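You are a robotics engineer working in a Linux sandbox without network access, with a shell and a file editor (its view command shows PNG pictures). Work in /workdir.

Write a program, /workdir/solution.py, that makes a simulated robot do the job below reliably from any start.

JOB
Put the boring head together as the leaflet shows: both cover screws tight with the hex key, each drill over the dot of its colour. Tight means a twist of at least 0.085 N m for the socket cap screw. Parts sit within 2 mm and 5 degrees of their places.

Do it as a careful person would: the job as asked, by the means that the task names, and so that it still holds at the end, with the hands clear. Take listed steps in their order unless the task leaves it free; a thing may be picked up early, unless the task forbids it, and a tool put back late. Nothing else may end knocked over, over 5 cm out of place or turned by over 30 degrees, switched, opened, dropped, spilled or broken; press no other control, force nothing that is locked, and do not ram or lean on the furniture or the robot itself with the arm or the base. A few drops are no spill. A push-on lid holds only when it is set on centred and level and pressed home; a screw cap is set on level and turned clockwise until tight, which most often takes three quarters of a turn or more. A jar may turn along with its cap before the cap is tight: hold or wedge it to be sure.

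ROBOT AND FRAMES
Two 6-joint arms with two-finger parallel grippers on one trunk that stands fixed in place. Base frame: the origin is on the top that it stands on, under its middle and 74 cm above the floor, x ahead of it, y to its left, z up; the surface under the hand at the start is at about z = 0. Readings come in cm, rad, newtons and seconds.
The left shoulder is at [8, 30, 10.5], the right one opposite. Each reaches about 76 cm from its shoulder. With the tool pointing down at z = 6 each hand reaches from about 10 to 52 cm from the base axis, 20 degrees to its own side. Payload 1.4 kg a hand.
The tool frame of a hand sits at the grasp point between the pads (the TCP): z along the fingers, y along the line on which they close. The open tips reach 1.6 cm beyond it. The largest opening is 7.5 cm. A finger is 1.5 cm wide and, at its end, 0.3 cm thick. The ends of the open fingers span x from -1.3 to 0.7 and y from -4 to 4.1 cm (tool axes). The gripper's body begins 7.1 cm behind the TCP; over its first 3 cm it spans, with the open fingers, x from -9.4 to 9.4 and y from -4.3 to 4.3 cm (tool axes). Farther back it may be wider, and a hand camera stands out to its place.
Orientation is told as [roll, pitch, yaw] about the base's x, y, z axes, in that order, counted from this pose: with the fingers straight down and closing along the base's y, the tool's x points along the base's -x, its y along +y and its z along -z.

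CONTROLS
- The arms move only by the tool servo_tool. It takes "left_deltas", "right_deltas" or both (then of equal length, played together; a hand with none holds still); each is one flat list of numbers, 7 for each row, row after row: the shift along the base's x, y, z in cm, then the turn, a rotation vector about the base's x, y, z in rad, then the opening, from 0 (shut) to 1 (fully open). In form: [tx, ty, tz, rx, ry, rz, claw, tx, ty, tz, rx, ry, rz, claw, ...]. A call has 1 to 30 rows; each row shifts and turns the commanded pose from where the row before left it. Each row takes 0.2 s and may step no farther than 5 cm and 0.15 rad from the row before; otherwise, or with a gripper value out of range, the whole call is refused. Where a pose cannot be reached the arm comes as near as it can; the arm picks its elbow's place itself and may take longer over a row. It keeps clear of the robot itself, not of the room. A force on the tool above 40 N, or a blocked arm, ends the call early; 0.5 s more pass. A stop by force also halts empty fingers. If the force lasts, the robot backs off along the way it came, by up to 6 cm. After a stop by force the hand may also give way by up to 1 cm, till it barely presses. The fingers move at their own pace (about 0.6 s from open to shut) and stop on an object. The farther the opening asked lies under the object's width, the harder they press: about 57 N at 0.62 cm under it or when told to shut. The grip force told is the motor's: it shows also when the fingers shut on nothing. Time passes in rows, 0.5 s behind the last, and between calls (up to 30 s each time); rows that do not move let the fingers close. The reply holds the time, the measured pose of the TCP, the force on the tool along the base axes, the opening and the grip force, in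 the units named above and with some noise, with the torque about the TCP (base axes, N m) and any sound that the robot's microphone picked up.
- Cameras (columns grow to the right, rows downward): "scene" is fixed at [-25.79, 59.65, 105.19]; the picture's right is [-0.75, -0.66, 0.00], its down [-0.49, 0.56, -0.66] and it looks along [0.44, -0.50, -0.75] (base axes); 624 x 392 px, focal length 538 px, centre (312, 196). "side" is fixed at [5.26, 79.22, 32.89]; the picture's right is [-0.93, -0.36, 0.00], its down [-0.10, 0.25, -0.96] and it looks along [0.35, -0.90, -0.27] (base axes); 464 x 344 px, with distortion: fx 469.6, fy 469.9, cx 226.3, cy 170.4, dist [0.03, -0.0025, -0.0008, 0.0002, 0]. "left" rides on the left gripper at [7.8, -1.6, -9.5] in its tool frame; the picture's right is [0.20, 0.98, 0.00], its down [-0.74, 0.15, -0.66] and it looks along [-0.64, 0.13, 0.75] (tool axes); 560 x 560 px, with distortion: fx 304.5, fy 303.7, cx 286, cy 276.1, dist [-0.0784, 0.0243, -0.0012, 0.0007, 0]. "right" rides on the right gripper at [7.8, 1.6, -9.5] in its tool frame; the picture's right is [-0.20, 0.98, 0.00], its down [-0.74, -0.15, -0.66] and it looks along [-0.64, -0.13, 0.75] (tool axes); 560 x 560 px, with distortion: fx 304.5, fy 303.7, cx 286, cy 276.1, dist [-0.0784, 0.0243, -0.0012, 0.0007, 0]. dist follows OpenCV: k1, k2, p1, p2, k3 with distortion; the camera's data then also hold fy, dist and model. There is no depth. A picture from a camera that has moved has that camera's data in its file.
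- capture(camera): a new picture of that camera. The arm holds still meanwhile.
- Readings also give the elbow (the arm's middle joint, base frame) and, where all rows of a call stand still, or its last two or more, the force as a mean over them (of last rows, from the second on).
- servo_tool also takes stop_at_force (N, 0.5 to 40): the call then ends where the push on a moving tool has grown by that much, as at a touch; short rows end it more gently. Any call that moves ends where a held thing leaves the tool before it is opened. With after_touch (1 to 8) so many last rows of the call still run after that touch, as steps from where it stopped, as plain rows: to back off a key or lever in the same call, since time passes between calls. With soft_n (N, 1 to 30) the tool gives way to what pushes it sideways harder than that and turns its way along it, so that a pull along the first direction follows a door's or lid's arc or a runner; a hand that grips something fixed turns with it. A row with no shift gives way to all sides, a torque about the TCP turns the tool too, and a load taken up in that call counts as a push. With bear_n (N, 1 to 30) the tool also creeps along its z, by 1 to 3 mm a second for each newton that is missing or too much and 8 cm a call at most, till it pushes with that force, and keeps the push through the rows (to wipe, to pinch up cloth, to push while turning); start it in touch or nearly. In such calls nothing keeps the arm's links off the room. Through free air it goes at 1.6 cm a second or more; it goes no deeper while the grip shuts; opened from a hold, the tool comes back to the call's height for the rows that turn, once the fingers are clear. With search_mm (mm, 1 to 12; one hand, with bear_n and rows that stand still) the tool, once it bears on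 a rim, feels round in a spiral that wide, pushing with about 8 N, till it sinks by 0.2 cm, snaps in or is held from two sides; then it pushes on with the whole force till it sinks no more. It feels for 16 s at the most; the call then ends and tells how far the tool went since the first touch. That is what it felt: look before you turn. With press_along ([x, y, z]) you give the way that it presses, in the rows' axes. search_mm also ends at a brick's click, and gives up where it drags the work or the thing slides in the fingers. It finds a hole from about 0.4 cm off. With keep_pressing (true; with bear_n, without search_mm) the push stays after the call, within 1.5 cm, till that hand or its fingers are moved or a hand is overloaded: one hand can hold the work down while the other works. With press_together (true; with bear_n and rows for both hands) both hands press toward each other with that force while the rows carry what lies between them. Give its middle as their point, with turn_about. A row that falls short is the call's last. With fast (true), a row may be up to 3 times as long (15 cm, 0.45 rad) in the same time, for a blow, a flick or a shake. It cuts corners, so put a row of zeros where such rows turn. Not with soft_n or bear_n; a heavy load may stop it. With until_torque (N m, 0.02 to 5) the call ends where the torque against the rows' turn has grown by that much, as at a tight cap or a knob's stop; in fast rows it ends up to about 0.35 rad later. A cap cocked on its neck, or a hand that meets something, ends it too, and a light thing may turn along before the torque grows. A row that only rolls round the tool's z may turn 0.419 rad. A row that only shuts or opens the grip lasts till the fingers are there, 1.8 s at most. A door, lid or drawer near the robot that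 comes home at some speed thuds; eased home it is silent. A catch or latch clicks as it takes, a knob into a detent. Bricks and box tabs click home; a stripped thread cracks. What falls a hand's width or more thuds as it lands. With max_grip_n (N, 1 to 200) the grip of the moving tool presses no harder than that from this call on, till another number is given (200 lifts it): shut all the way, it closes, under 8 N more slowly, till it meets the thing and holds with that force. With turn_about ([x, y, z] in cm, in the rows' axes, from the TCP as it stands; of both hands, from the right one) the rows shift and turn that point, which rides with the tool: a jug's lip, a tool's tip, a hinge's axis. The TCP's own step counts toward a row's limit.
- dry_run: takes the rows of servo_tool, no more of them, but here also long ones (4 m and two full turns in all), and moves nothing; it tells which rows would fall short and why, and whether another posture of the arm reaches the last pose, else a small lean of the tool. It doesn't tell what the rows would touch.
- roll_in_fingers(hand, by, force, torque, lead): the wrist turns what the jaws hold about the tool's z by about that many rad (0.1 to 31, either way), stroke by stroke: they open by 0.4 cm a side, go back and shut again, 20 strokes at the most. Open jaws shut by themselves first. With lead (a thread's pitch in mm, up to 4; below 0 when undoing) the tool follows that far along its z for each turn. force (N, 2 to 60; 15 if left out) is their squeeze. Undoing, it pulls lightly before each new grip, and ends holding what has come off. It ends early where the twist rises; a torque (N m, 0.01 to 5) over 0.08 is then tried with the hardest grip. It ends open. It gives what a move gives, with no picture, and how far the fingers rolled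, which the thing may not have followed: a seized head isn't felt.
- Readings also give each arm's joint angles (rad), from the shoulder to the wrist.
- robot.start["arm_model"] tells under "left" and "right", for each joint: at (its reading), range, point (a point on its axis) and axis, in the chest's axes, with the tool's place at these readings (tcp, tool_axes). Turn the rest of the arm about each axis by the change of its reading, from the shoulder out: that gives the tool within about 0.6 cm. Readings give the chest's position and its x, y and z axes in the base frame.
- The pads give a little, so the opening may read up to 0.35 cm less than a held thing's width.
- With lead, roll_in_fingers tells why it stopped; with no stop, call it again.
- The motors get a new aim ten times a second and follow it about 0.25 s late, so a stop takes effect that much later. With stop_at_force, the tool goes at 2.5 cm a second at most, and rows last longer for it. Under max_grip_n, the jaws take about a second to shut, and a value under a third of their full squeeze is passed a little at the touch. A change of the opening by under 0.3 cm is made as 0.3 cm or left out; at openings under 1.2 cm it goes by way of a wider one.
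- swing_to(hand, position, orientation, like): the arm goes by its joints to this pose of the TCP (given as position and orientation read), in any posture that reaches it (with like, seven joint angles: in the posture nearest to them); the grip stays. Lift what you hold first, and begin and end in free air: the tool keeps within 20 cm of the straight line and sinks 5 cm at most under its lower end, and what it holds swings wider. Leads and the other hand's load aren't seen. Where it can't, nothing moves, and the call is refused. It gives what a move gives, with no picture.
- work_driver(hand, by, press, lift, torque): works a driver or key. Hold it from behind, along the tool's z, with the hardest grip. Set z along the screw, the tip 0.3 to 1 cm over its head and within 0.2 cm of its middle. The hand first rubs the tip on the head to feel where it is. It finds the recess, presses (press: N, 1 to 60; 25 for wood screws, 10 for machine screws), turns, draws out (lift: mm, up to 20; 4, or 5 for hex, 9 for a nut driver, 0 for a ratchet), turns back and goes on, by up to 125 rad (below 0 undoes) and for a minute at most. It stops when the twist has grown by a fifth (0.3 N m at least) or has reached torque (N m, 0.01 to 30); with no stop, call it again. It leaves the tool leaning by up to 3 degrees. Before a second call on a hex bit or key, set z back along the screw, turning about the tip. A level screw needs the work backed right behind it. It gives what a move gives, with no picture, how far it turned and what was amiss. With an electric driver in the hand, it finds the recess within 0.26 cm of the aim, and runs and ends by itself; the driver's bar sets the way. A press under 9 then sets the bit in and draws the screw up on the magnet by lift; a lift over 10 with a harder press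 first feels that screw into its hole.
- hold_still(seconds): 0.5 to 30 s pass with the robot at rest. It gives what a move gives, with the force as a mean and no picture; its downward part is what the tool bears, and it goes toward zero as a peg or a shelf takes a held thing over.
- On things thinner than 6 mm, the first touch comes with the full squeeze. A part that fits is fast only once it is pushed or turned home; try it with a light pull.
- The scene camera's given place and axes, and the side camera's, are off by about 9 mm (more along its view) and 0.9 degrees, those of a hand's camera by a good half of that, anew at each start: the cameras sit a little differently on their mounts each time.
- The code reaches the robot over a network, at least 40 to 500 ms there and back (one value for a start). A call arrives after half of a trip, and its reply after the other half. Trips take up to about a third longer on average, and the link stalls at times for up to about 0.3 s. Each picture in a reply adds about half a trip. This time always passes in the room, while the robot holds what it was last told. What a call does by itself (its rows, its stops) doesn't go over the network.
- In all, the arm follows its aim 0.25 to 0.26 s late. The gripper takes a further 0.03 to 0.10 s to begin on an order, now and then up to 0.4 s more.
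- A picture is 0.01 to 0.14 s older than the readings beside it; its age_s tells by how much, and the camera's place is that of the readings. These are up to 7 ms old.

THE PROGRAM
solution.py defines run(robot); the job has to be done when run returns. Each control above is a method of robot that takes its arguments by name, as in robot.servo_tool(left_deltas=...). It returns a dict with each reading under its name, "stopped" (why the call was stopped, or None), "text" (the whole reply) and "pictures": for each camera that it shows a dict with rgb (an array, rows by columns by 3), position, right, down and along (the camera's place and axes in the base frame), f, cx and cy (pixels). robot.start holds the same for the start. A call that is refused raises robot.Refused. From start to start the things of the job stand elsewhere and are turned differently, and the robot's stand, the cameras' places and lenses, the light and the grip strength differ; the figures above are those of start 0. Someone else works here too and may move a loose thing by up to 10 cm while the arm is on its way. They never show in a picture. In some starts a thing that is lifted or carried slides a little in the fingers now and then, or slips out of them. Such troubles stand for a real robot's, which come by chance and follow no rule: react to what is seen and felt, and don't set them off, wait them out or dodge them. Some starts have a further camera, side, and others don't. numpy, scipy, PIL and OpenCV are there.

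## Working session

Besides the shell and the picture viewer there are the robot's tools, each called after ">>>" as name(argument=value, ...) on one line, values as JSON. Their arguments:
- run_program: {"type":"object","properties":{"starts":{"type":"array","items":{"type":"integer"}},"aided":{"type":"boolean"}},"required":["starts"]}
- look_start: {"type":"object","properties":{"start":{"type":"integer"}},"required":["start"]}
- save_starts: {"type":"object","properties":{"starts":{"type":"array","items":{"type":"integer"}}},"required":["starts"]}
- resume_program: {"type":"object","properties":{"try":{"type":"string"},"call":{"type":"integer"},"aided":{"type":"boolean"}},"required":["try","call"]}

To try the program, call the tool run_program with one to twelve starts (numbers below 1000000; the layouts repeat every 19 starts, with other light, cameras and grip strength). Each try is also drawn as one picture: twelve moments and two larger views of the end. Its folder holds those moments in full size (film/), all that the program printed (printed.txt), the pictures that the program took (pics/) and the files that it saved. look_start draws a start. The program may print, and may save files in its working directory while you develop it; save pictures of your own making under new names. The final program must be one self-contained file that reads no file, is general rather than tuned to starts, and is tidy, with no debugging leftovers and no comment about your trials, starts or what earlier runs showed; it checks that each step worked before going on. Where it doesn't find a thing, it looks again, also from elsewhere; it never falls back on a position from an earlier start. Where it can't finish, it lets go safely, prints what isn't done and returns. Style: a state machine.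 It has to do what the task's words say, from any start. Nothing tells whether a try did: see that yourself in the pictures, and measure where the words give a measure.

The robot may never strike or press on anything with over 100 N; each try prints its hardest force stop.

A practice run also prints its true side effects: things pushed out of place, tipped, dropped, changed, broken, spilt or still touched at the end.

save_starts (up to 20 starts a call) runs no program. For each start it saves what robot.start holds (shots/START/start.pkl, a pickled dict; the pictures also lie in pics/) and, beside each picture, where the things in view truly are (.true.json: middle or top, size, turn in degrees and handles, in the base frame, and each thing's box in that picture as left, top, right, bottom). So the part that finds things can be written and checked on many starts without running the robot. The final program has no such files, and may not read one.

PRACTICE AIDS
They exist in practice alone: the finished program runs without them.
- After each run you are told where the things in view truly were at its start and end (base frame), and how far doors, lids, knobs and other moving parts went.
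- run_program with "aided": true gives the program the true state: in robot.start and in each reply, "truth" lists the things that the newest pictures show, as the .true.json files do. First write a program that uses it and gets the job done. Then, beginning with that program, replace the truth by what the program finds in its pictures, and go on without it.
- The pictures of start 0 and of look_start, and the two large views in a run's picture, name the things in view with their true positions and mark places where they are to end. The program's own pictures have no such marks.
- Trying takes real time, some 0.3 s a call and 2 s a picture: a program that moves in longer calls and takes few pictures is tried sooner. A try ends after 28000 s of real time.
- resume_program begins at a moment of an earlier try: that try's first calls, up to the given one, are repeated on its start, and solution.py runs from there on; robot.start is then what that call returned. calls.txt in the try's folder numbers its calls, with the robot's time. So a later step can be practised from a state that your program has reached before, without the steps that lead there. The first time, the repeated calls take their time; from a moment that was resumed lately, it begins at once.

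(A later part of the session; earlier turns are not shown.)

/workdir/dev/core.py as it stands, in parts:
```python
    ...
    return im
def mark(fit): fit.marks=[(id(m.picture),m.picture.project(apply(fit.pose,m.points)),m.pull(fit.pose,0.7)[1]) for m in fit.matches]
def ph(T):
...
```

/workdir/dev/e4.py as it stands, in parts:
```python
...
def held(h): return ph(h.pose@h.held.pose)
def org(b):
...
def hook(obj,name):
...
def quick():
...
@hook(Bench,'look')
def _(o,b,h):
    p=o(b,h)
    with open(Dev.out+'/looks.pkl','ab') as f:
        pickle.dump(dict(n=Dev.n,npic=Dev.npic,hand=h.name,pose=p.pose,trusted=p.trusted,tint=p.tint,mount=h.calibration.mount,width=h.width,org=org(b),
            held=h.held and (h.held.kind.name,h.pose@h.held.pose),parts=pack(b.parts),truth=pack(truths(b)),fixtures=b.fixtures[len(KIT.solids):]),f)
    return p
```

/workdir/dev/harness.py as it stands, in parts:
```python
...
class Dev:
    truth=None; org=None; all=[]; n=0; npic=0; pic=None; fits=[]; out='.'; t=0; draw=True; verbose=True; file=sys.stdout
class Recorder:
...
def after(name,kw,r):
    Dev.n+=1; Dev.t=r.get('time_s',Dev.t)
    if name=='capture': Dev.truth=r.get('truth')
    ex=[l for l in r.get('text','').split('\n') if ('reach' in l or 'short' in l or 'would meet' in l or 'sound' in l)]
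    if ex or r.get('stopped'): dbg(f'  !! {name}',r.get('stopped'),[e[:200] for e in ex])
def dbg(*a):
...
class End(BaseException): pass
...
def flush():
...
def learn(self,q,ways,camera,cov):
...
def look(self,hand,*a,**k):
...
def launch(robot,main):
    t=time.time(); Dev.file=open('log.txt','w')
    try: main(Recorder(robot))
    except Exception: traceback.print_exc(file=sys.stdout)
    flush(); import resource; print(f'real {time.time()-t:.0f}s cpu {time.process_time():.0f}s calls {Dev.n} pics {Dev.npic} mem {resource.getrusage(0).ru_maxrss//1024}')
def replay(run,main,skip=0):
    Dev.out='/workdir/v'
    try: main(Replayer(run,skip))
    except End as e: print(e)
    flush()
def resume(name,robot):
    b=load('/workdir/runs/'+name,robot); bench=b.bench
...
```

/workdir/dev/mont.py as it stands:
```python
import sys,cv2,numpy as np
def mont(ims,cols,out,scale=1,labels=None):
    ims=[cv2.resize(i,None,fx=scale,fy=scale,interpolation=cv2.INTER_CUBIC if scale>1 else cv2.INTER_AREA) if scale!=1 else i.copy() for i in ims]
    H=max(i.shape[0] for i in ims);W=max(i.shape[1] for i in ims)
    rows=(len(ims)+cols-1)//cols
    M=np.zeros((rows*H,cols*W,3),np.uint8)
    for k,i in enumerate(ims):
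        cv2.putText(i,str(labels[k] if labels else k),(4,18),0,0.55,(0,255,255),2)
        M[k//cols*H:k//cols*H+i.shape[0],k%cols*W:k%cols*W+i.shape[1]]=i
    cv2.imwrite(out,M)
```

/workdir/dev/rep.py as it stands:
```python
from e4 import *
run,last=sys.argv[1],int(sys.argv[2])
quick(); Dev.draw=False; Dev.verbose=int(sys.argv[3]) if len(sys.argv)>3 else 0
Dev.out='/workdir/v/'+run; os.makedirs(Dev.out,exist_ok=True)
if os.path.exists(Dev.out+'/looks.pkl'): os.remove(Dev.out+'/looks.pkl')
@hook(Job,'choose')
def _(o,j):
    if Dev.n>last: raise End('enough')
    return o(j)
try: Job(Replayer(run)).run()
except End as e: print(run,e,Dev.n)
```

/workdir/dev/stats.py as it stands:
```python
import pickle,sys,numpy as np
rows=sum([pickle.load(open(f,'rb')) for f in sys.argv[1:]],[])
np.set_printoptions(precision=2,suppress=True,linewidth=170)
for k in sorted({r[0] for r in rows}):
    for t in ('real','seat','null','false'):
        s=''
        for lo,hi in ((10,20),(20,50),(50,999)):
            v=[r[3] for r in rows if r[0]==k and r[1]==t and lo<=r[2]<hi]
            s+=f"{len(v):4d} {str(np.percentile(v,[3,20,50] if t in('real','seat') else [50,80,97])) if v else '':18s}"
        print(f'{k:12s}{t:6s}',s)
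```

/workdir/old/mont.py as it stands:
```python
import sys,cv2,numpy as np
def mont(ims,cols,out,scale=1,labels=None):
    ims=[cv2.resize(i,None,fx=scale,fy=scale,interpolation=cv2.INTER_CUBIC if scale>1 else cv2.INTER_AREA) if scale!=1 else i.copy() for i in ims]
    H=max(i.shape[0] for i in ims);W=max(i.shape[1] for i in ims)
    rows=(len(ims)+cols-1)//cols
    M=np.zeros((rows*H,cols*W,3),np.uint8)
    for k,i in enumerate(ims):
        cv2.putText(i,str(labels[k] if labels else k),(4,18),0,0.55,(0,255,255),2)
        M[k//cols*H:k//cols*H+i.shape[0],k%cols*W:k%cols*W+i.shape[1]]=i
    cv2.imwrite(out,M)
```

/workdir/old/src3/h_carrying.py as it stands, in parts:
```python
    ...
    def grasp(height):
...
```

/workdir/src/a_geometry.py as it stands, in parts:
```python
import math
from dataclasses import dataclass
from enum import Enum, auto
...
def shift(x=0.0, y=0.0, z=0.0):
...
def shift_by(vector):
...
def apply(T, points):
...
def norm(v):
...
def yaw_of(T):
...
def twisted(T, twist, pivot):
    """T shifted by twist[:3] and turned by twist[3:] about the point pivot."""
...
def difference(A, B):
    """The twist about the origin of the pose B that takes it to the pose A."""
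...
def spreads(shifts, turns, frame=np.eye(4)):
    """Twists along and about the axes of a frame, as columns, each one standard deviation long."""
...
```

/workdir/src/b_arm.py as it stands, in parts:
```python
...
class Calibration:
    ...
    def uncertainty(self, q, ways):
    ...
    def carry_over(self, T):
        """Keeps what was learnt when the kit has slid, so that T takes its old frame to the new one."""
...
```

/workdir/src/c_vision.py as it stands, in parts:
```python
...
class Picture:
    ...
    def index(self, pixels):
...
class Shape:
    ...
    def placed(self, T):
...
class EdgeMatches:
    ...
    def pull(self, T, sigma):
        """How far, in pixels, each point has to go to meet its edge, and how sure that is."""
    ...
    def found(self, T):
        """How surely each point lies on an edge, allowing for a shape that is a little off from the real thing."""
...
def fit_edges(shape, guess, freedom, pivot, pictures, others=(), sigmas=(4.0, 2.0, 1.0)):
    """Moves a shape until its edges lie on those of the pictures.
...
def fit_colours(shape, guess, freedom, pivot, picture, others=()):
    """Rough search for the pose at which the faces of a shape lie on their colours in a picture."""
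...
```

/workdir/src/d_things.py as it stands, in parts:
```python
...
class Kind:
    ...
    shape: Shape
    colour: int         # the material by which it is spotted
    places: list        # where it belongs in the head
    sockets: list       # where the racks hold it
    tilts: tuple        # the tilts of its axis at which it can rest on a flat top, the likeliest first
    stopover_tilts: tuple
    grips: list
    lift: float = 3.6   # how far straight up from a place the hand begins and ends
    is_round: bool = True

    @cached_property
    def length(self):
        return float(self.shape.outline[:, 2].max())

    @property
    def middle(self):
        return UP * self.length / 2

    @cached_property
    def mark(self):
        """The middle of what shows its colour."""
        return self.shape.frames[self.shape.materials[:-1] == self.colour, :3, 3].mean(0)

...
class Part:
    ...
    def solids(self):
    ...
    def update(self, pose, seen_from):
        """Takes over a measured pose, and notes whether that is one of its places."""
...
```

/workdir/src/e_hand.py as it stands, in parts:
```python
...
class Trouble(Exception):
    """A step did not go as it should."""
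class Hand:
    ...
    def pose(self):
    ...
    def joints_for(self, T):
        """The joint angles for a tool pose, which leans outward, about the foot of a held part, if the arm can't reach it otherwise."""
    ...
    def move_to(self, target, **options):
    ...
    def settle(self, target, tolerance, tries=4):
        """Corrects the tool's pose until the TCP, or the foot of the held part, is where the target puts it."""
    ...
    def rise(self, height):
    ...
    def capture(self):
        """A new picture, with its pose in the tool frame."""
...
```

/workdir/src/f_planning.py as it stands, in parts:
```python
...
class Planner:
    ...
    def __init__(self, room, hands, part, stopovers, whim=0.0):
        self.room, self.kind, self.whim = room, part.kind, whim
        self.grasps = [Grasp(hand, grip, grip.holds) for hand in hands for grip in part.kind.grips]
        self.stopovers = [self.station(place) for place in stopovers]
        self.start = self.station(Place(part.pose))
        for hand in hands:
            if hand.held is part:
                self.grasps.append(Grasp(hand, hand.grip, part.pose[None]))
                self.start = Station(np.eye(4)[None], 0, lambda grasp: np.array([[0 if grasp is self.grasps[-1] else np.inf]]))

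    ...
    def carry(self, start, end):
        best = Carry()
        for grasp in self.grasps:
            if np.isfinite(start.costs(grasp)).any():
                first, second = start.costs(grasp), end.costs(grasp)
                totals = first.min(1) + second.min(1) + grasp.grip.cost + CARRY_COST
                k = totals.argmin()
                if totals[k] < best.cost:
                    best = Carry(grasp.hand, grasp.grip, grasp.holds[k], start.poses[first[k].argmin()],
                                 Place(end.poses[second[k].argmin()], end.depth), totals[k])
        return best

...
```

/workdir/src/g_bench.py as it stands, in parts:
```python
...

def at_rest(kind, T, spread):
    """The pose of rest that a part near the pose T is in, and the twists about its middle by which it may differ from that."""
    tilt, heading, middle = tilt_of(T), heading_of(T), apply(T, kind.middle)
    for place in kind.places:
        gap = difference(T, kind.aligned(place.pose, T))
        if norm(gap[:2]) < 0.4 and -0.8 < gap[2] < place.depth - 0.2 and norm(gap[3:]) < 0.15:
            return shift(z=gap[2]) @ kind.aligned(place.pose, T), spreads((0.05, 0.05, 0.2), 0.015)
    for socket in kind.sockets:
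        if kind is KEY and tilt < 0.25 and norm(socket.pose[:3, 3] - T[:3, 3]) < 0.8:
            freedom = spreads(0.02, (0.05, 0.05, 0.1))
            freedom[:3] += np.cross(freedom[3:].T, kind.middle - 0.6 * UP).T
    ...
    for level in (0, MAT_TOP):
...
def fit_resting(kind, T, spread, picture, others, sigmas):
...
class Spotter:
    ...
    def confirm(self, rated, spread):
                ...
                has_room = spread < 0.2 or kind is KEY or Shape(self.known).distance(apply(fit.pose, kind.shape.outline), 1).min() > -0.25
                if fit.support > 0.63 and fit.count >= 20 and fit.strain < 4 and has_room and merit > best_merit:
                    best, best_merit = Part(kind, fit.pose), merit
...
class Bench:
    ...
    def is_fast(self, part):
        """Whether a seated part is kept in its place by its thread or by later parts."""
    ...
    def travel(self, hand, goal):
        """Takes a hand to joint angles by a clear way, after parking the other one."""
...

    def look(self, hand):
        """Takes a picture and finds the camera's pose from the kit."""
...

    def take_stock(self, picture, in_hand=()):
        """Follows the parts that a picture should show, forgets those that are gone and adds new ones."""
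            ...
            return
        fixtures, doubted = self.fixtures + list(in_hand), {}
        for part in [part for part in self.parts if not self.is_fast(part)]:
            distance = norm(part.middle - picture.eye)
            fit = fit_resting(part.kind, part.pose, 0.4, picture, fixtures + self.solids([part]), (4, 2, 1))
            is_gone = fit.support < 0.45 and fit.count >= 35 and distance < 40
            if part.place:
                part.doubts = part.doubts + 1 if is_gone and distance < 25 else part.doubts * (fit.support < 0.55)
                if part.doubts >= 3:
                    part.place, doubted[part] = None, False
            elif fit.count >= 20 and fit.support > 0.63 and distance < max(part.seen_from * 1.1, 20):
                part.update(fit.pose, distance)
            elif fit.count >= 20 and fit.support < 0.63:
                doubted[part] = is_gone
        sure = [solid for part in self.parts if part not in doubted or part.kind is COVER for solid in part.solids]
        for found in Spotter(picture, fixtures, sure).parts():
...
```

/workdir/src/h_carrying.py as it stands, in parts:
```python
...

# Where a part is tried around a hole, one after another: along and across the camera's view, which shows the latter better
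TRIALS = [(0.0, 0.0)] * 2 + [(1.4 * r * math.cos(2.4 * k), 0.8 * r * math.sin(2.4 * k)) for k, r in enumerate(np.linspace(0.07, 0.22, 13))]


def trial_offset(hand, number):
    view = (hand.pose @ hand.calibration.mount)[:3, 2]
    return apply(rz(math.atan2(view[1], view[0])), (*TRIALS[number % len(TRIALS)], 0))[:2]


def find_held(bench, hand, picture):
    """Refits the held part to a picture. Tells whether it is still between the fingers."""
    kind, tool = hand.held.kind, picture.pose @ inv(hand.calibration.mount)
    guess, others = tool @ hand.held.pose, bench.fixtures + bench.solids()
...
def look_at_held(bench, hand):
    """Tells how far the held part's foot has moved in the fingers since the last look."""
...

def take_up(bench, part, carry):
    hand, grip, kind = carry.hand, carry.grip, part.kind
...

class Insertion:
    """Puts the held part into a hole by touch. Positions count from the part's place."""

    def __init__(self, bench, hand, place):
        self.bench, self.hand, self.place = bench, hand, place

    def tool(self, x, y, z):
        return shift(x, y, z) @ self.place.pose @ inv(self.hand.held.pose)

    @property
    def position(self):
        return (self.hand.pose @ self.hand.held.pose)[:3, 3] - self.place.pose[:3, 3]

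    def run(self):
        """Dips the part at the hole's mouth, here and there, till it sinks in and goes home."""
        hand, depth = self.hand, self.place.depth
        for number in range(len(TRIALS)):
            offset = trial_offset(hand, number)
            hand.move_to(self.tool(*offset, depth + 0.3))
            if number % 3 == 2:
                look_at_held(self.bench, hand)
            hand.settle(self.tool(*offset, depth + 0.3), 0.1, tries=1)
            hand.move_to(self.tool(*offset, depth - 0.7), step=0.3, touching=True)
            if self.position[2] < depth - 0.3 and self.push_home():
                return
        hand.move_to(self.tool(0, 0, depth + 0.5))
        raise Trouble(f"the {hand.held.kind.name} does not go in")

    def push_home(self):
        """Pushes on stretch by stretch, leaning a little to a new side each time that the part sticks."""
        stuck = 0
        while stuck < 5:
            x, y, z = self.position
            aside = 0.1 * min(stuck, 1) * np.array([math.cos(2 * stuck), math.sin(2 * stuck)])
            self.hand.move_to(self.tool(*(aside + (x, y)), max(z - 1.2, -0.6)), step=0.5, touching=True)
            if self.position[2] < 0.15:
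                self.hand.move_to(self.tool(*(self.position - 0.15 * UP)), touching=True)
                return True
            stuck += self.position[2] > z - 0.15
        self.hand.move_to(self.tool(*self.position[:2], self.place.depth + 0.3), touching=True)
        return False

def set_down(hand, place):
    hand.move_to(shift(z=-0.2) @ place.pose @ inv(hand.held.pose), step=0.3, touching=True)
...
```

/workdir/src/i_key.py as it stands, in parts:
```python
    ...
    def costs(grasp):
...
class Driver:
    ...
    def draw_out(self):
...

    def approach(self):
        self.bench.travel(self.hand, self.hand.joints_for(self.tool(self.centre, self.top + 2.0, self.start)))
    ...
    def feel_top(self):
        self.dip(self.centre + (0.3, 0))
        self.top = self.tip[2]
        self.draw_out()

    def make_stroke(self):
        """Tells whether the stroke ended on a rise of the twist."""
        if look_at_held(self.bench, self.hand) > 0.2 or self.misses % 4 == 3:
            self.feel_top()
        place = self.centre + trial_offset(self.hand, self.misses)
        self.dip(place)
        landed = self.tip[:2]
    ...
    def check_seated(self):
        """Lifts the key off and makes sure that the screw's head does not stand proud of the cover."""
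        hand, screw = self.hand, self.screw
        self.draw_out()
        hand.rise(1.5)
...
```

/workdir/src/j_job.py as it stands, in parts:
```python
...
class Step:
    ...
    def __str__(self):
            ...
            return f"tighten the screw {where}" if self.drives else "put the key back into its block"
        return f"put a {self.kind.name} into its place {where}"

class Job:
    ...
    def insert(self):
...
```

```bash
cd /workdir; cat > dev/ed.py <<'EOF'
def sub(f,a,b,n=1):
    import glob
    f=glob.glob(f'/workdir/src/{f}_*.py')[0] if len(f)==1 else f
    s=open(f).read(); assert s.count(a)>=1,(f,a); assert n==0 or s.count(a)==n,(f,a,s.count(a)); open(f,'w').write(s.replace(a,b))
def between(f,a,b,new):
    "replaces from the start of a up to the start of b"
    import glob
    f=glob.glob(f'/workdir/src/{f}_*.py')[0] if len(f)==1 else f
    s=open(f).read(); assert s.count(a)==1,(f,a,s.count(a)); i=s.index(a); j=s.index(b,i+len(a)) if b else len(s); open(f,'w').write(s[:i]+new+s[j:])
EOF
cd dev; python - <<'EOF'
from ed import *
sub('a',"from dataclasses import dataclass","from dataclasses import dataclass, replace")
sub('d','''    is_round: bool = True

''','''    is_round: bool = True

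    def __post_init__(self):
        """Where there is little room, each grip can also be taken with the fingers barely open."""
        self.grips += [replace(grip, spare=0.5, cost=grip.cost + 2.5) for grip in self.grips]

''')
sub('f',"            if np.isfinite(start.costs(grasp)).any():","            if grasp.grip.cost + CARRY_COST < best.cost and np.isfinite(start.costs(grasp)).any():")
sub('f',"for hand in hands for grip in part.kind.grips]","for grip in part.kind.grips for hand in hands]")
between('g','    def look(self, hand):','    def take_stock','''    def look(self, hand, is_touching=False):
        """Takes a picture and finds the camera's pose from the kit. An arm that touches something bends, so nothing is learnt from it."""
        picture, calibration = hand.capture(), hand.calibration
        expected = picture.pose = hand.pose @ calibration.mount
        covariance = calibration.uncertainty(hand.joints, hand.ways) + is_touching * spreads(0.05, 0.003) ** 2
        doubt = math.sqrt(np.trace(covariance[3:, 3:])) * picture.f
        others = self.fixtures[len(KIT.solids):] + self.solids()
        if hand.held:
            others += hand.held.kind.shape.placed(hand.pose @ hand.held.pose)
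        if doubt > 6:
            T = fit_colours(KIT, np.eye(4), np.linalg.cholesky(covariance), picture.eye, picture, others)
            picture.pose = inv(T) @ picture.pose
        freedom = 2.5 * np.linalg.cholesky(covariance)
        fit = fit_edges(KIT, np.eye(4), freedom, picture.eye, [picture], others, (6, 3, 2, 1) if doubt > 2 else (2.5, 1.5, 1))
        if fit.support < 0.65 and fit.count > 200 and doubt <= 6:
            slid = fit_edges(KIT, np.eye(4), np.c_[freedom, 3 * kit_slides(picture.eye)], picture.eye, [picture], others, (16, 8, 4, 2, 1))
            fit = slid if slid.support > fit.support + 0.1 else fit
        picture.trusted = doubt < 4 and fit.count <= 200
        if fit.support > 0.55 and fit.count > (300 if doubt > 6 else 60):
            picture.pose, picture.trusted = inv(fit.pose) @ picture.pose, True
            if not is_touching:
                self.follow_kit(difference(picture.pose, expected), covariance + fit.covariance, picture.eye)
                calibration.learn(hand.joints, hand.ways, picture.pose, fit.covariance)
        else:
            picture.pose = expected
        return picture

    def follow_kit(self, gap, covariance, eye):
        """The kit lies loose on the table. Where a slide of it explains a camera's gap from its expected pose, both arms are told."""
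        slides = kit_slides(eye)
        weighted = slides.T @ inv(covariance)
        amounts = np.linalg.solve(weighted @ slides + np.eye(3), weighted @ gap)
        if amounts @ weighted @ gap > 15:
            for hand in self.hands:
                hand.calibration.carry_over(twisted(np.eye(4), slides @ amounts, eye))

''')
sub('g','''def at_rest(kind''','''def kit_slides(pivot):
    """The twists about a pivot by which a push may slide the kit, as columns."""
    return np.array([(0.3, 0, 0, 0, 0, 0), (0, 0.3, 0, 0, 0, 0), 0.008 * np.r_[np.cross(UP, pivot), UP]]).T


def at_rest(kind''')
between('g','        fixtures, doubted = self.fixtures','        sure = [solid','''        fixtures, doubted = self.fixtures + list(in_hand), {}
        for part in [part for part in self.parts if not self.is_fast(part)]:
            distance = norm(part.middle - picture.eye)
            fit = fit_resting(part.kind, part.pose, 0.4, picture, fixtures + self.solids([part]), (4, 2, 1))
            if part.place:
                part.doubts = part.doubts + 1 if fit.is_bad and distance < 25 else part.doubts * (not fit.is_good)
                if part.doubts >= 3:
                    part.place, doubted[part] = None, False
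            elif fit.is_good and distance < max(part.seen_from * 1.1, 20):
                part.update(fit.pose, distance)
            elif fit.count >= 20 and not fit.is_good:
                doubted[part] = fit.is_bad and distance < 40
''')
sub('g',"if fit.support > 0.63 and fit.count >= 20 and fit.strain < 4 and has_room and merit > best_merit:",
 "is_clear = fit.is_good and fit.count >= 20 and fit.support > (0.68 if kind.colour == BLACK else 0.58)     # shadows are black too\n                if is_clear and fit.strain < 4 and has_room and merit > best_merit:")
between('h','# Where a part is tried','def find_held','''# Where a part is tried around a hole, one after another: along and across the camera's view, which shows the latter better
TRIALS = [(0.0, 0.0)] * 3 + [(1.3 * r * math.cos(2.4 * k), 0.9 * r * math.sin(2.4 * k)) for k, r in enumerate(np.linspace(0.06, 0.2, 12))]
STRETCH = 0.8       # how far a part is sent below where it is: that makes the push when it is stopped
ARM_GIVE = 0.15     # how much too low it then reads


def trial_offset(hand, number):
    view = (hand.pose @ hand.calibration.mount)[:3, 2]
    return apply(rz(math.atan2(view[1], view[0])), (*TRIALS[number % len(TRIALS)], 0))[:2]


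''')
sub('h','''def take_up(bench''','''def range_by_touch(bench, hand, height):
    """A picture shows the ray on which the held part's foot is; that it bears on a top of known height tells where on that ray."""
    picture = bench.look(hand, is_touching=True)
    if picture.trusted and find_held(bench, hand, picture):
        tool = picture.pose @ inv(hand.calibration.mount)
        foot = apply(tool, hand.held.pose[:3, 3])
        error = (foot - picture.eye) * (height - foot[2]) / (foot[2] - picture.eye[2])
        if norm(error) < 0.45:
            hand.held.pose = inv(tool) @ shift_by(error) @ tool @ hand.held.pose


def take_up(bench''')
between('h','class Insertion:','def set_down','''class Insertion:
    """Puts the held part into a hole by touch. Positions count from the part's place."""

    def __init__(self, bench, hand, place):
        self.bench, self.hand, self.place = bench, hand, place
        self.spot = np.zeros(2)
        self.home = min(place.depth / 2, 0.45)      # a part that is stopped below this height is home

    def tool(self, height):
        return shift(*self.spot, height) @ self.place.pose @ inv(self.hand.held.pose)

    @property
    def position(self):
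        return (self.hand.pose @ self.hand.held.pose)[:3, 3] - self.place.pose[:3, 3]

    def run(self):
        """Dips the part at the hole's mouth, here and there, till it sinks in and goes home."""
        hand, depth = self.hand, self.place.depth
        for number in range(len(TRIALS)):
            self.spot = trial_offset(hand, number)
            hand.move_to(self.tool(depth + 0.3))
            if number % 4 == 2:
                look_at_held(self.bench, hand)
            hand.settle(self.tool(depth + 0.3), 0.1, tries=1)
            height = self.sink()
            for wiggle in range(5):
                if self.home <= height < depth - 0.5:
                    hand.move_to(self.tool(height), touching=True)
                    self.spot = self.position[:2] + 0.1 * np.array([math.cos(2.5 * wiggle), math.sin(2.5 * wiggle)])
                    height = self.sink()
            hand.move_to(self.tool(self.position[2] - 0.2), touching=True)
            if height < self.home:
                return
            if number % 4 == 0 and height >= depth - 0.5:
                range_by_touch(self.bench, hand, self.place.pose[2, 3] + depth)
        hand.move_to(self.tool(depth + 0.5))
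        raise Trouble(f"the {hand.held.kind.name} does not go in")

    def sink(self):
        """Lowers the part stretch by stretch till it is stopped, and tells at what height."""
        while True:
            before = self.position[2]
            self.hand.move_to(self.tool(max(before - STRETCH, -STRETCH)), step=0.4, touching=True)
            if self.position[2] > before - 0.35:
                return self.position[2] + ARM_GIVE


''')
between('i','    def approach(self):','    def make_stroke','''    def measure_screw(self):
        """Takes the screw's height from a picture, as its axis is known. Tells whether it showed well enough."""
        bench, hand, screw = self.bench, self.hand, self.screw
        picture = bench.look(hand)
        others = bench.fixtures + bench.solids([screw]) + KEY.shape.placed(hand.pose @ hand.held.pose)
        guess = shift(z=(TIGHT_SCREW_FOOT - screw.place.pose[2, 3]) / 2) @ screw.place.pose
        fit = fit_edges(SCREW.shape, guess, spreads((0.02, 0.02, 0.3), 0.005), guess[:3, 3], [picture], others, (4, 2, 1))
        if picture.trusted and fit.is_good:
            screw.pose = fit.pose
        return picture.trusted and fit.is_good

    def approach(self):
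        self.bench.travel(self.hand, self.hand.joints_for(self.tool(self.centre, self.top + 2.0, self.start)))
        look_at_held(self.bench, self.hand)
        self.feel_top()

    def feel_top(self):
        """Touches the head beside its socket, which tells how high it reads, and where the key's tip truly is."""
        self.hand.move_to(self.tool(self.centre, self.top + 2.0, self.spin))
        is_measured = self.measure_screw()
        beside = self.centre + trial_offset(self.hand, 0) + (0.3, 0)
        self.dip(beside)
        if is_measured:
            range_by_touch(self.bench, self.hand, self.screw.pose[2, 3] + SCREW.length)
        self.top = self.tip[2]
        self.draw_out()

''')
sub('i',"        beside = self.centre + trial_offset(self.hand, 0) + (0.3, 0)\n        self.dip(beside)\n","        self.dip(self.centre + (0.3, 0))\n")
between('i','        hand, screw = self.hand, self.screw\n        self.draw_out()',None,'''        self.draw_out()
        self.hand.rise(1.5)
        if self.measure_screw() and self.screw.pose[2, 3] > TIGHT_SCREW_FOOT + 0.2:
            raise Trouble("the screw is stiff before it is home")
        self.screw.tight = True


''')
sub('j','''return f"put a {self.kind.name} into its place {where}"''','''return f"put the {self.kind.name} into its place {where}"''')
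# harness
sub('/workdir/dev/harness.py',"    Dev.n+=1; Dev.t=r.get('time_s',Dev.t)\n","    Dev.n+=1; Dev.t=r.get('time_s',Dev.t)\n    if Dev.t>Dev.limit: raise End('time limit')\n")
sub('/workdir/dev/harness.py',"truth=None; org=None;","truth=None; limit=2400; org=None;")
sub('/workdir/dev/harness.py',"    except Exception: traceback.print_exc(file=sys.stdout)\n    flush(); import","    except End as e: print(e)\n    except Exception: traceback.print_exc(file=sys.stdout)\n    flush(); import")
sub('/workdir/dev/harness.py',"m.pull(fit.pose,0.7)[1]","m.found(fit.pose)")
sub('/workdir/dev/e4.py',"def _(o,b,h):\n    p=o(b,h)","def _(o,b,h,**k):\n    p=o(b,h,**k)")
EOF
cat >> e4.py <<'EOF'
@hook(Calibration,'carry_over')
def _(o,c,T):
    if c.shoulder[1,3]>0 and len(c.sights): dbg('  kit slid',T[:2,3],f'{math.degrees(yaw_of(T)):.2f}')
    o(c,T)
@hook(core,'range_by_touch')
def _(o,b,h,z):
    old=h.pose@h.held.pose; o(b,h,z); dbg('  ranged',(h.pose@h.held.pose-old)[:3,3])
def true_of(h,name,near):
    t=h.reply.get('truth') or []
    if isinstance(t,dict): t=t.get('things',[])
    c=[x for x in t if name in x['name'] and 'centre' in x]
    return c and min(c,key=lambda x:norm(np.array(x['centre'])-near)).get('foot_top_z')
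def hard_push():
    done=set()
    @hook(Job,'release')
    def _(o,j):
        h=j.hand; k=h.held.kind
        if k in (RED_DRILL,PIN,SPINDLE) and k not in done and j.carry.put.pose[0,3]==0:
            done.add(k); T=h.pose; near=apply(T@h.held.pose,k.middle)+(*org(j.bench),0)
            for d in (0.8,1.5,2.2,0.2):
                h.move_to(shift(z=-d)@T,touching=True,step=0.4); dbg('PUSHTEST',k.name,d,true_of(h,k.name.split()[-1],near))
        return o(j)
EOF
python stock.py /tmp/a.pkl 028_start1 028_start2 & python stock.py /tmp/b.pkl 028_start4 028_start5; wait; python stats.py /tmp/a.pkl /tmp/b.pkl | grep -v "  0                      0                      0"
```

```text
black drill real      9 [0.69 0.76 0.84]    25 [0.64 0.74 0.81]   117 [0.61 0.67 0.73]  
black drill null      3 [0.83 0.84 0.84]    23 [0.58 0.76 0.84]    99 [0.21 0.33 0.54]  
black drill false     1 [0.35 0.35 0.35]     2 [0.56 0.68 0.75]     9 [0.45 0.61 0.69]  
cover       real      3 [0.49 0.59 0.77]     2 [0.77 0.78 0.8 ]   110 [0.8  0.82 0.83]  
cover       null      1 [0.45 0.45 0.45]     5 [0.29 0.38 0.39]   105 [0.36 0.46 0.72]  
index pin   real      1 [0.83 0.83 0.83]     6 [0.68 0.76 0.78]    46 [0.55 0.75 0.77]  
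index pin   null      1 [0.15 0.15 0.15]     4 [0.23 0.41 0.58]    39 [0.18 0.32 0.45]  
key         real      2 [0.76 0.77 0.78]     5 [0.78 0.79 0.79]    42 [0.35 0.66 0.77]  
key         null      0                      0                     42 [0.22 0.36 0.77]  
red drill   real      7 [0.73 0.78 0.83]     9 [0.57 0.62 0.79]   119 [0.62 0.68 0.73]  
red drill   null      3 [0.73 0.76 0.77]    14 [0.55 0.76 0.83]    98 [0.18 0.3  0.62]  
screw       real      7 [0.81 0.84 0.86]    44 [0.63 0.78 0.81]    75 [0.59 0.74 0.79]  
screw       seat      2 [0.81 0.81 0.83]    39 [0.74 0.81 0.83]     0                   
screw       null     11 [0.21 0.49 0.59]    25 [0.29 0.42 0.66]    55 [0.1  0.18 0.33]  
screw       false    18 [0.48 0.62 0.69]    35 [0.43 0.53 0.7 ]     4 [0.1  0.17 0.26]  
spindle     real      4 [0.73 0.76 0.79]     9 [0.57 0.62 0.76]   214 [0.55 0.67 0.71]  
spindle     seat     10 [0.59 0.69 0.81]    47 [0.51 0.69 0.79]   367 [0.63 0.7  0.76]  
spindle     null      2 [0.1  0.13 0.14]    12 [0.24 0.32 0.43]   195 [0.14 0.21 0.37]  
spindle     false     0                      0                      3 [0.15 0.2  0.23]  Traceback (most recent call last):
  File "<stdin>", line 186, in <module>
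  File "/workdir/dev/ed.py", line 4, in sub
    s=open(f).read(); assert s.count(a)>=1,(f,a); assert n==0 or s.count(a)==n,(f,a,s.count(a)); open(f,'w').write(s.replace(a,b))
                             ^^^^^^^^^^^^^
AssertionError: ('/workdir/dev/harness.py', 'm.pull(fit.pose,0.7)[1]')
```

```bash
cd /workdir/dev; (python plan0.py 0 1 2 3 4 5 6 7 8 9 > /tmp/p1.txt 2>&1 & python plan0.py 10 11 12 13 14 15 16 17 18 > /tmp/p2.txt 2>&1; wait); cat /tmp/p1.txt /tmp/p2.txt | grep -v " key " | cut -c1-200
```

```text
LAYOUT 0 (37.5, -5) ['screw']
   STUCK put the screw into its place at y = 11.2 cm in the head []
   State.FINISH
  3s
LAYOUT 1 (37.5, 5) []
   6s screw : screw [-4.04 -18.60 1.18] t81.8 h125 l g1.7 lean38 c3.7 @[0.00 -11.20 4.00] t0.0 h0
   9s screw : screw [-12.69 27.34 1.18] t81.8 h137 l g1.7 lean38 c4.0 @[0.00 11.20 4.00] t0.0 h0
   State.FINISH
  11s
LAYOUT 2 (37.5, 5) []
   4s screw : screw [-13.33 23.33 1.18] t81.8 h88 l g1.7 lean75 c1.7 @[-12.31 -13.19 1.16] t80.2 h135 > r g1.7 lean-60 c3.0 @[0.00 -11.20 4.00] t0.0 h0
   4s screw : screw [-12.31 -13.19 1.16] t80.2 h135 r g1.7 lean-60 c3.0 @[0.00 -11.20 4.00] t0.0 h0
   9s screw : screw [10.83 -21.20 1.18] t81.8 h-6 r g1.7 lean-98 c2.0 @[-13.00 -22.47 1.16] t80.2 h90 > r g1.7 lean-60 c3.2 @[0.00 11.20 4.00] t0.0 h0
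   9s screw : screw [-13.00 -22.47 1.16] t80.2 h90 r g1.7 lean-60 c3.2 @[0.00 11.20 4.00] t0.0 h0
   State.FINISH
  11s
LAYOUT 3 (32.5, 5) []
   8s screw : screw [-13.14 -3.39 1.18] t81.8 h-141 r g1.7 lean38 c3.8 @[0.00 -11.20 4.00] t0.0 h0
   11s screw : screw [-13.37 -1.99 1.18] t81.8 h54 l g1.7 lean45 c4.1 @[0.00 11.20 4.00] t0.0 h0
   State.FINISH
  14s
LAYOUT 4 (32.5, -10) []
   8s screw : screw [-7.94 22.79 1.18] t81.8 h133 l g1.7 lean45 c5.0 @[0.00 -11.20 4.00] t0.0 h0
   12s screw : screw [-7.13 6.92 1.18] t81.8 h-70 r g1.7 lean83 c1.4 @[-12.31 12.19 1.16] t80.2 h-135 > l g1.7 lean-60 c3.1 @[0.00 11.20 4.00] t0.0 h0
   12s screw : screw [-12.31 12.19 1.16] t80.2 h-135 l g1.7 lean-60 c3.1 @[0.00 11.20 4.00] t0.0 h0
   State.FINISH
  14s
LAYOUT 5 (37.5, 0) []
   7s screw : screw [-9.30 -1.14 1.18] t81.8 h-145 r g1.7 lean45 c4.0 @[0.00 -11.20 4.00] t0.0 h0
   9s screw : screw [-2.06 -18.26 1.18] t81.8 h-131 r g1.7 lean83 c4.2 @[-12.03 -16.50 1.16] t80.2 h180 > l g1.7 lean-60 c3.2 @[0.00 11.20 4.00] t0.0 h0
   9s screw : screw [-12.03 -16.50 1.16] t80.2 h180 l g1.7 lean-60 c3.2 @[0.00 11.20 4.00] t0.0 h0
   State.FINISH
  11s
LAYOUT 6 (37.5, 5) []
   7s screw : screw [-6.33 -11.57 1.18] t81.8 h-178 l g1.7 lean38 c4.0 @[0.00 -11.20 4.00] t0.0 h0
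   8s screw : screw [-0.27 -19.81 1.18] t81.8 h-163 r g1.7 lean83 c4.6 @[-12.03 -13.50 1.16] t80.2 h180 > l g1.7 lean-60 c3.2 @[0.00 11.20 4.00] t0.0 h0
   9s screw : screw [-12.03 -13.50 1.16] t80.2 h180 l g1.7 lean-60 c3.2 @[0.00 11.20 4.00] t0.0 h0
   State.FINISH
  11s
LAYOUT 7 (32.5, -5) ['screw']
   4s screw : screw [9.39 -20.64 1.18] t81.8 h-51 r g1.7 lean98 c3.7 @[-12.31 -13.19 1.16] t80.2 h135 > r g1.7 lean-60 c3.1 @[0.00 -11.20 4.00] t0.0 h0
   4s screw : screw [-12.31 -13.19 1.16] t80.2 h135 r g1.7 lean-60 c3.1 @[0.00 -11.20 4.00] t0.0 h0
   STUCK put the screw into its place at y = 11.2 cm in the head []
   State.FINISH
  6s
LAYOUT 8 (37.5, 5) ['screw']
   STUCK put the screw into its place at y = -11.2 cm in the head []
   STUCK put the screw into its place at y = 11.2 cm in the head []
   State.FINISH
  4s
LAYOUT 9 (37.5, 10) []
   8s screw : screw [-9.77 15.34 1.18] t81.8 h-74 r g1.7 lean45 c4.4 @[0.00 -11.20 4.00] t0.0 h0
   12s screw : screw [-7.83 -2.12 1.18] t81.8 h32 l g1.7 lean83 c1.7 @[-12.31 12.19 1.16] t80.2 h-135 > l g1.7 lean-60 c3.0 @[0.00 11.20 4.00] t0.0 h0
   12s screw : screw [-12.31 12.19 1.16] t80.2 h-135 l g1.7 lean-60 c3.0 @[0.00 11.20 4.00] t0.0 h0
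   State.FINISH
  15s
LAYOUT 10 (32.5, 10) ['screw']
   4s screw : screw [-6.30 32.91 1.18] t81.8 h114 l g1.7 lean-82 c1.5 @[-13.00 12.47 1.16] t80.2 h-90 > l g1.7 lean-60 c3.0 @[0.00 -11.20 4.00] t0.0 h0
   4s screw : screw [-13.00 12.47 1.16] t80.2 h-90 l g1.7 lean-60 c3.0 @[0.00 -11.20 4.00] t0.0 h0
   STUCK put the screw into its place at y = 11.2 cm in the head []
   State.FINISH
  6s
LAYOUT 11 (37.5, 5) []
   6s screw : screw [-5.74 -10.39 1.18] t81.8 h-141 r g1.7 lean30 c3.7 @[0.00 -11.20 4.00] t0.0 h0
   8s screw : screw [-13.42 25.89 1.18] t81.8 h155 l g1.7 lean45 c3.9 @[0.00 11.20 4.00] t0.0 h0
   State.FINISH
  10s
LAYOUT 12 (37.5, 5) ['screw']
   STUCK put the screw into its place at y = -11.2 cm in the head []
   STUCK put the screw into its place at y = 11.2 cm in the head []
   State.FINISH
  3s
LAYOUT 13 (32.5, 10) []
   8s spindle : spindle [2.35 42.55 1.84] t102.0 h22 l g3.9 lean-105 c2.4 @[-14.29 -11.21 1.30] t44.7 h-45 > l g3.9 lean-45 c0.8 @[0.00 8.00 2.08] t0.0 h0
   12s screw : screw [-13.14 9.97 1.18] t81.8 h-82 r g1.7 lean38 c3.7 @[0.00 -11.20 4.00] t0.0 h0
   17s screw : index pin [14.00 -24.40 0.95] t0.0 h0 l g4.3 lean-52 c5.2 @[-11.29 13.21 1.30] t81.4 h-135
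   23s screw : screw [11.12 -19.91 1.18] t81.8 h-37 r g1.7 lean-98 c2.2 @[-13.00 -19.47 1.16] t80.2 h90 > l g1.7 lean38 c3.4 @[0.00 11.20 4.00] t0.0 h0
   23s screw : screw [-13.00 -19.47 1.16] t80.2 h90 l g1.7 lean38 c3.4 @[0.00 11.20 4.00] t0.0 h0
   31s index pin : index pin [-11.29 13.21 1.30] t81.4 h-135 l g2.75 lean-45 c3.6 @[0.00 -14.40 2.27] t0.0 h0
   State.FINISH
  31s
LAYOUT 14 (37.5, 5) []
   7s screw : screw [-6.67 -22.72 1.18] t81.8 h148 l g1.7 lean30 c3.7 @[0.00 -11.20 4.00] t0.0 h0
   10s screw : screw [-12.03 18.45 1.18] t81.8 h177 l g1.7 lean45 c3.9 @[0.00 11.20 4.00] t0.0 h0
   State.FINISH
  12s
LAYOUT 15 (32.5, 10) []
   9s screw : screw [-16.57 -2.69 0.27] t81.8 h163 r g1.7 lean45 c5.0 @[0.00 -11.20 4.00] t0.0 h0
   13s screw : screw [5.88 -15.47 1.18] t81.8 h95 r g1.7 lean-90 c1.7 @[-13.00 -27.47 1.16] t80.2 h90 > r g1.7 lean-60 c3.2 @[0.00 11.20 4.00] t0.0 h0
   13s screw : screw [-13.00 -27.47 1.16] t80.2 h90 r g1.7 lean-60 c3.2 @[0.00 11.20 4.00] t0.0 h0
   State.FINISH
  16s
LAYOUT 16 (37.5, -5) []
   8s screw : screw [-6.55 -20.59 1.18] t81.8 h-124 r g1.7 lean45 c4.3 @[0.00 -11.20 4.00] t0.0 h0
   11s screw : screw [-12.60 1.53 1.18] t81.8 h128 l g1.7 lean38 c3.6 @[0.00 11.20 4.00] t0.0 h0
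   State.FINISH
  13s
LAYOUT 17 (37.5, 5) ['screw']
   STUCK put the screw into its place at y = -11.2 cm in the head []
   STUCK put the screw into its place at y = 11.2 cm in the head []
   State.FINISH
  3s
LAYOUT 18 (32.5, 5) ['screw', 'black drill']
   STUCK put the screw into its place at y = -11.2 cm in the head []
   STUCK put the screw into its place at y = 11.2 cm in the head []
   STUCK put the black drill into its place at y = -8.0 cm in the head []
   State.FINISH
  3s
```

```bash
cd /workdir/dev; grep -n "pull(fit.pose" harness.py; python - <<'EOF'
from ed import *
sub('/workdir/dev/harness.py',"m.pull(fit.pose,0.7)[1])","m.found(fit.pose))") if "m.pull(fit.pose,0.7)[1])" in open('harness.py').read() else print('no')
sub('/workdir/dev/e4.py',"def _(o,b,h):\n    p=o(b,h)","def _(o,b,h,**k):\n    p=o(b,h,**k)")
sub('/workdir/dev/harness.py',"t=time.time(); Dev.file=open('log.txt','w')","t=time.time(); Dev.file=open('log.txt','w'); dbg(time.strftime('%X'))")
EOF
grep -n "found(fit\|Dev.limit\|except End" harness.py | cut -c1-150
cat > ../solution.py <<'EOF'
import sys; sys.path.insert(0,'/workdir/dev')
from e4 import *
quick(); hard_push(); Dev.limit=1300
def run(robot): launch(robot,lambda r: Job(r).run())
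EOF
python rep.py 028_start4 60 1 | tail -n 25 | cut -c1-200; free -m
```

```text
no
17:    if Dev.t>Dev.limit: raise End('time limit')
95:    except End as e: print(e)
101:    except End as e: print(e)
#0 p0 0s LOCATE
#1 p0 2s SEARCH
#5 p1 8s   stock  +red drill[ -3.  -31.8   4. ]t0(err [-0.02  0.01 -0.06] true t0) +red drill[  2. -23.   4.]t1(err [-0.05  0.03 -0.06] true t0) +red drill[  2.  -31.8   4. ]t0(err [-0.02  0.01 -0.06]
#5 p1 8s SEARCH
#8 p2 14s   stock  +spindle[-15.   13.9   3.5]t0(err [-0.01  0.02 -0.02] true t0) +spindle[12.3 30.7  3.5]t0(err [-0.02 -0.01 -0.02] true t0) +screw[-8.7 23.5  1.3]t80(err [-0.05 -0.01  0.03] true t80
#8 p2 14s SEARCH
#11 p3 21s   stock  +black drill[ -3.  -23.    4.1]t1(err [-0.01 -0.05 -0.05] true t0) +key[ 10.5 -27.    5.6]t0(no truth)
#11 p3 21s SEARCH
#15 p4 30s   stock  +spindle[-6.3 34.8  3.5]t1(err [ 0.02 -0.04 -0.01] true t0)
#15 p4 30s SEARCH
#19 p5 38s SEARCH
#22 p6 45s   stock  +spindle[-15.    2.    3.5]t0(err [-0.01  0.   -0.01] true t0)
#22 p6 45s SEARCH
#25 p7 49s SEARCH
028_start4 diverged at 27: capture recorded, servo_tool called 27
               total        used        free      shared  buff/cache   available
Mem:            3984         344        3344          13         526        3640
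Swap:              0           0           0
```

```bash
cd /workdir/dev; sed -i 's/m.pull(fit.pose,0.7)\[1\]/m.found(fit.pose)/' core.py; grep -c "m.found" core.py
```

```text
1
```

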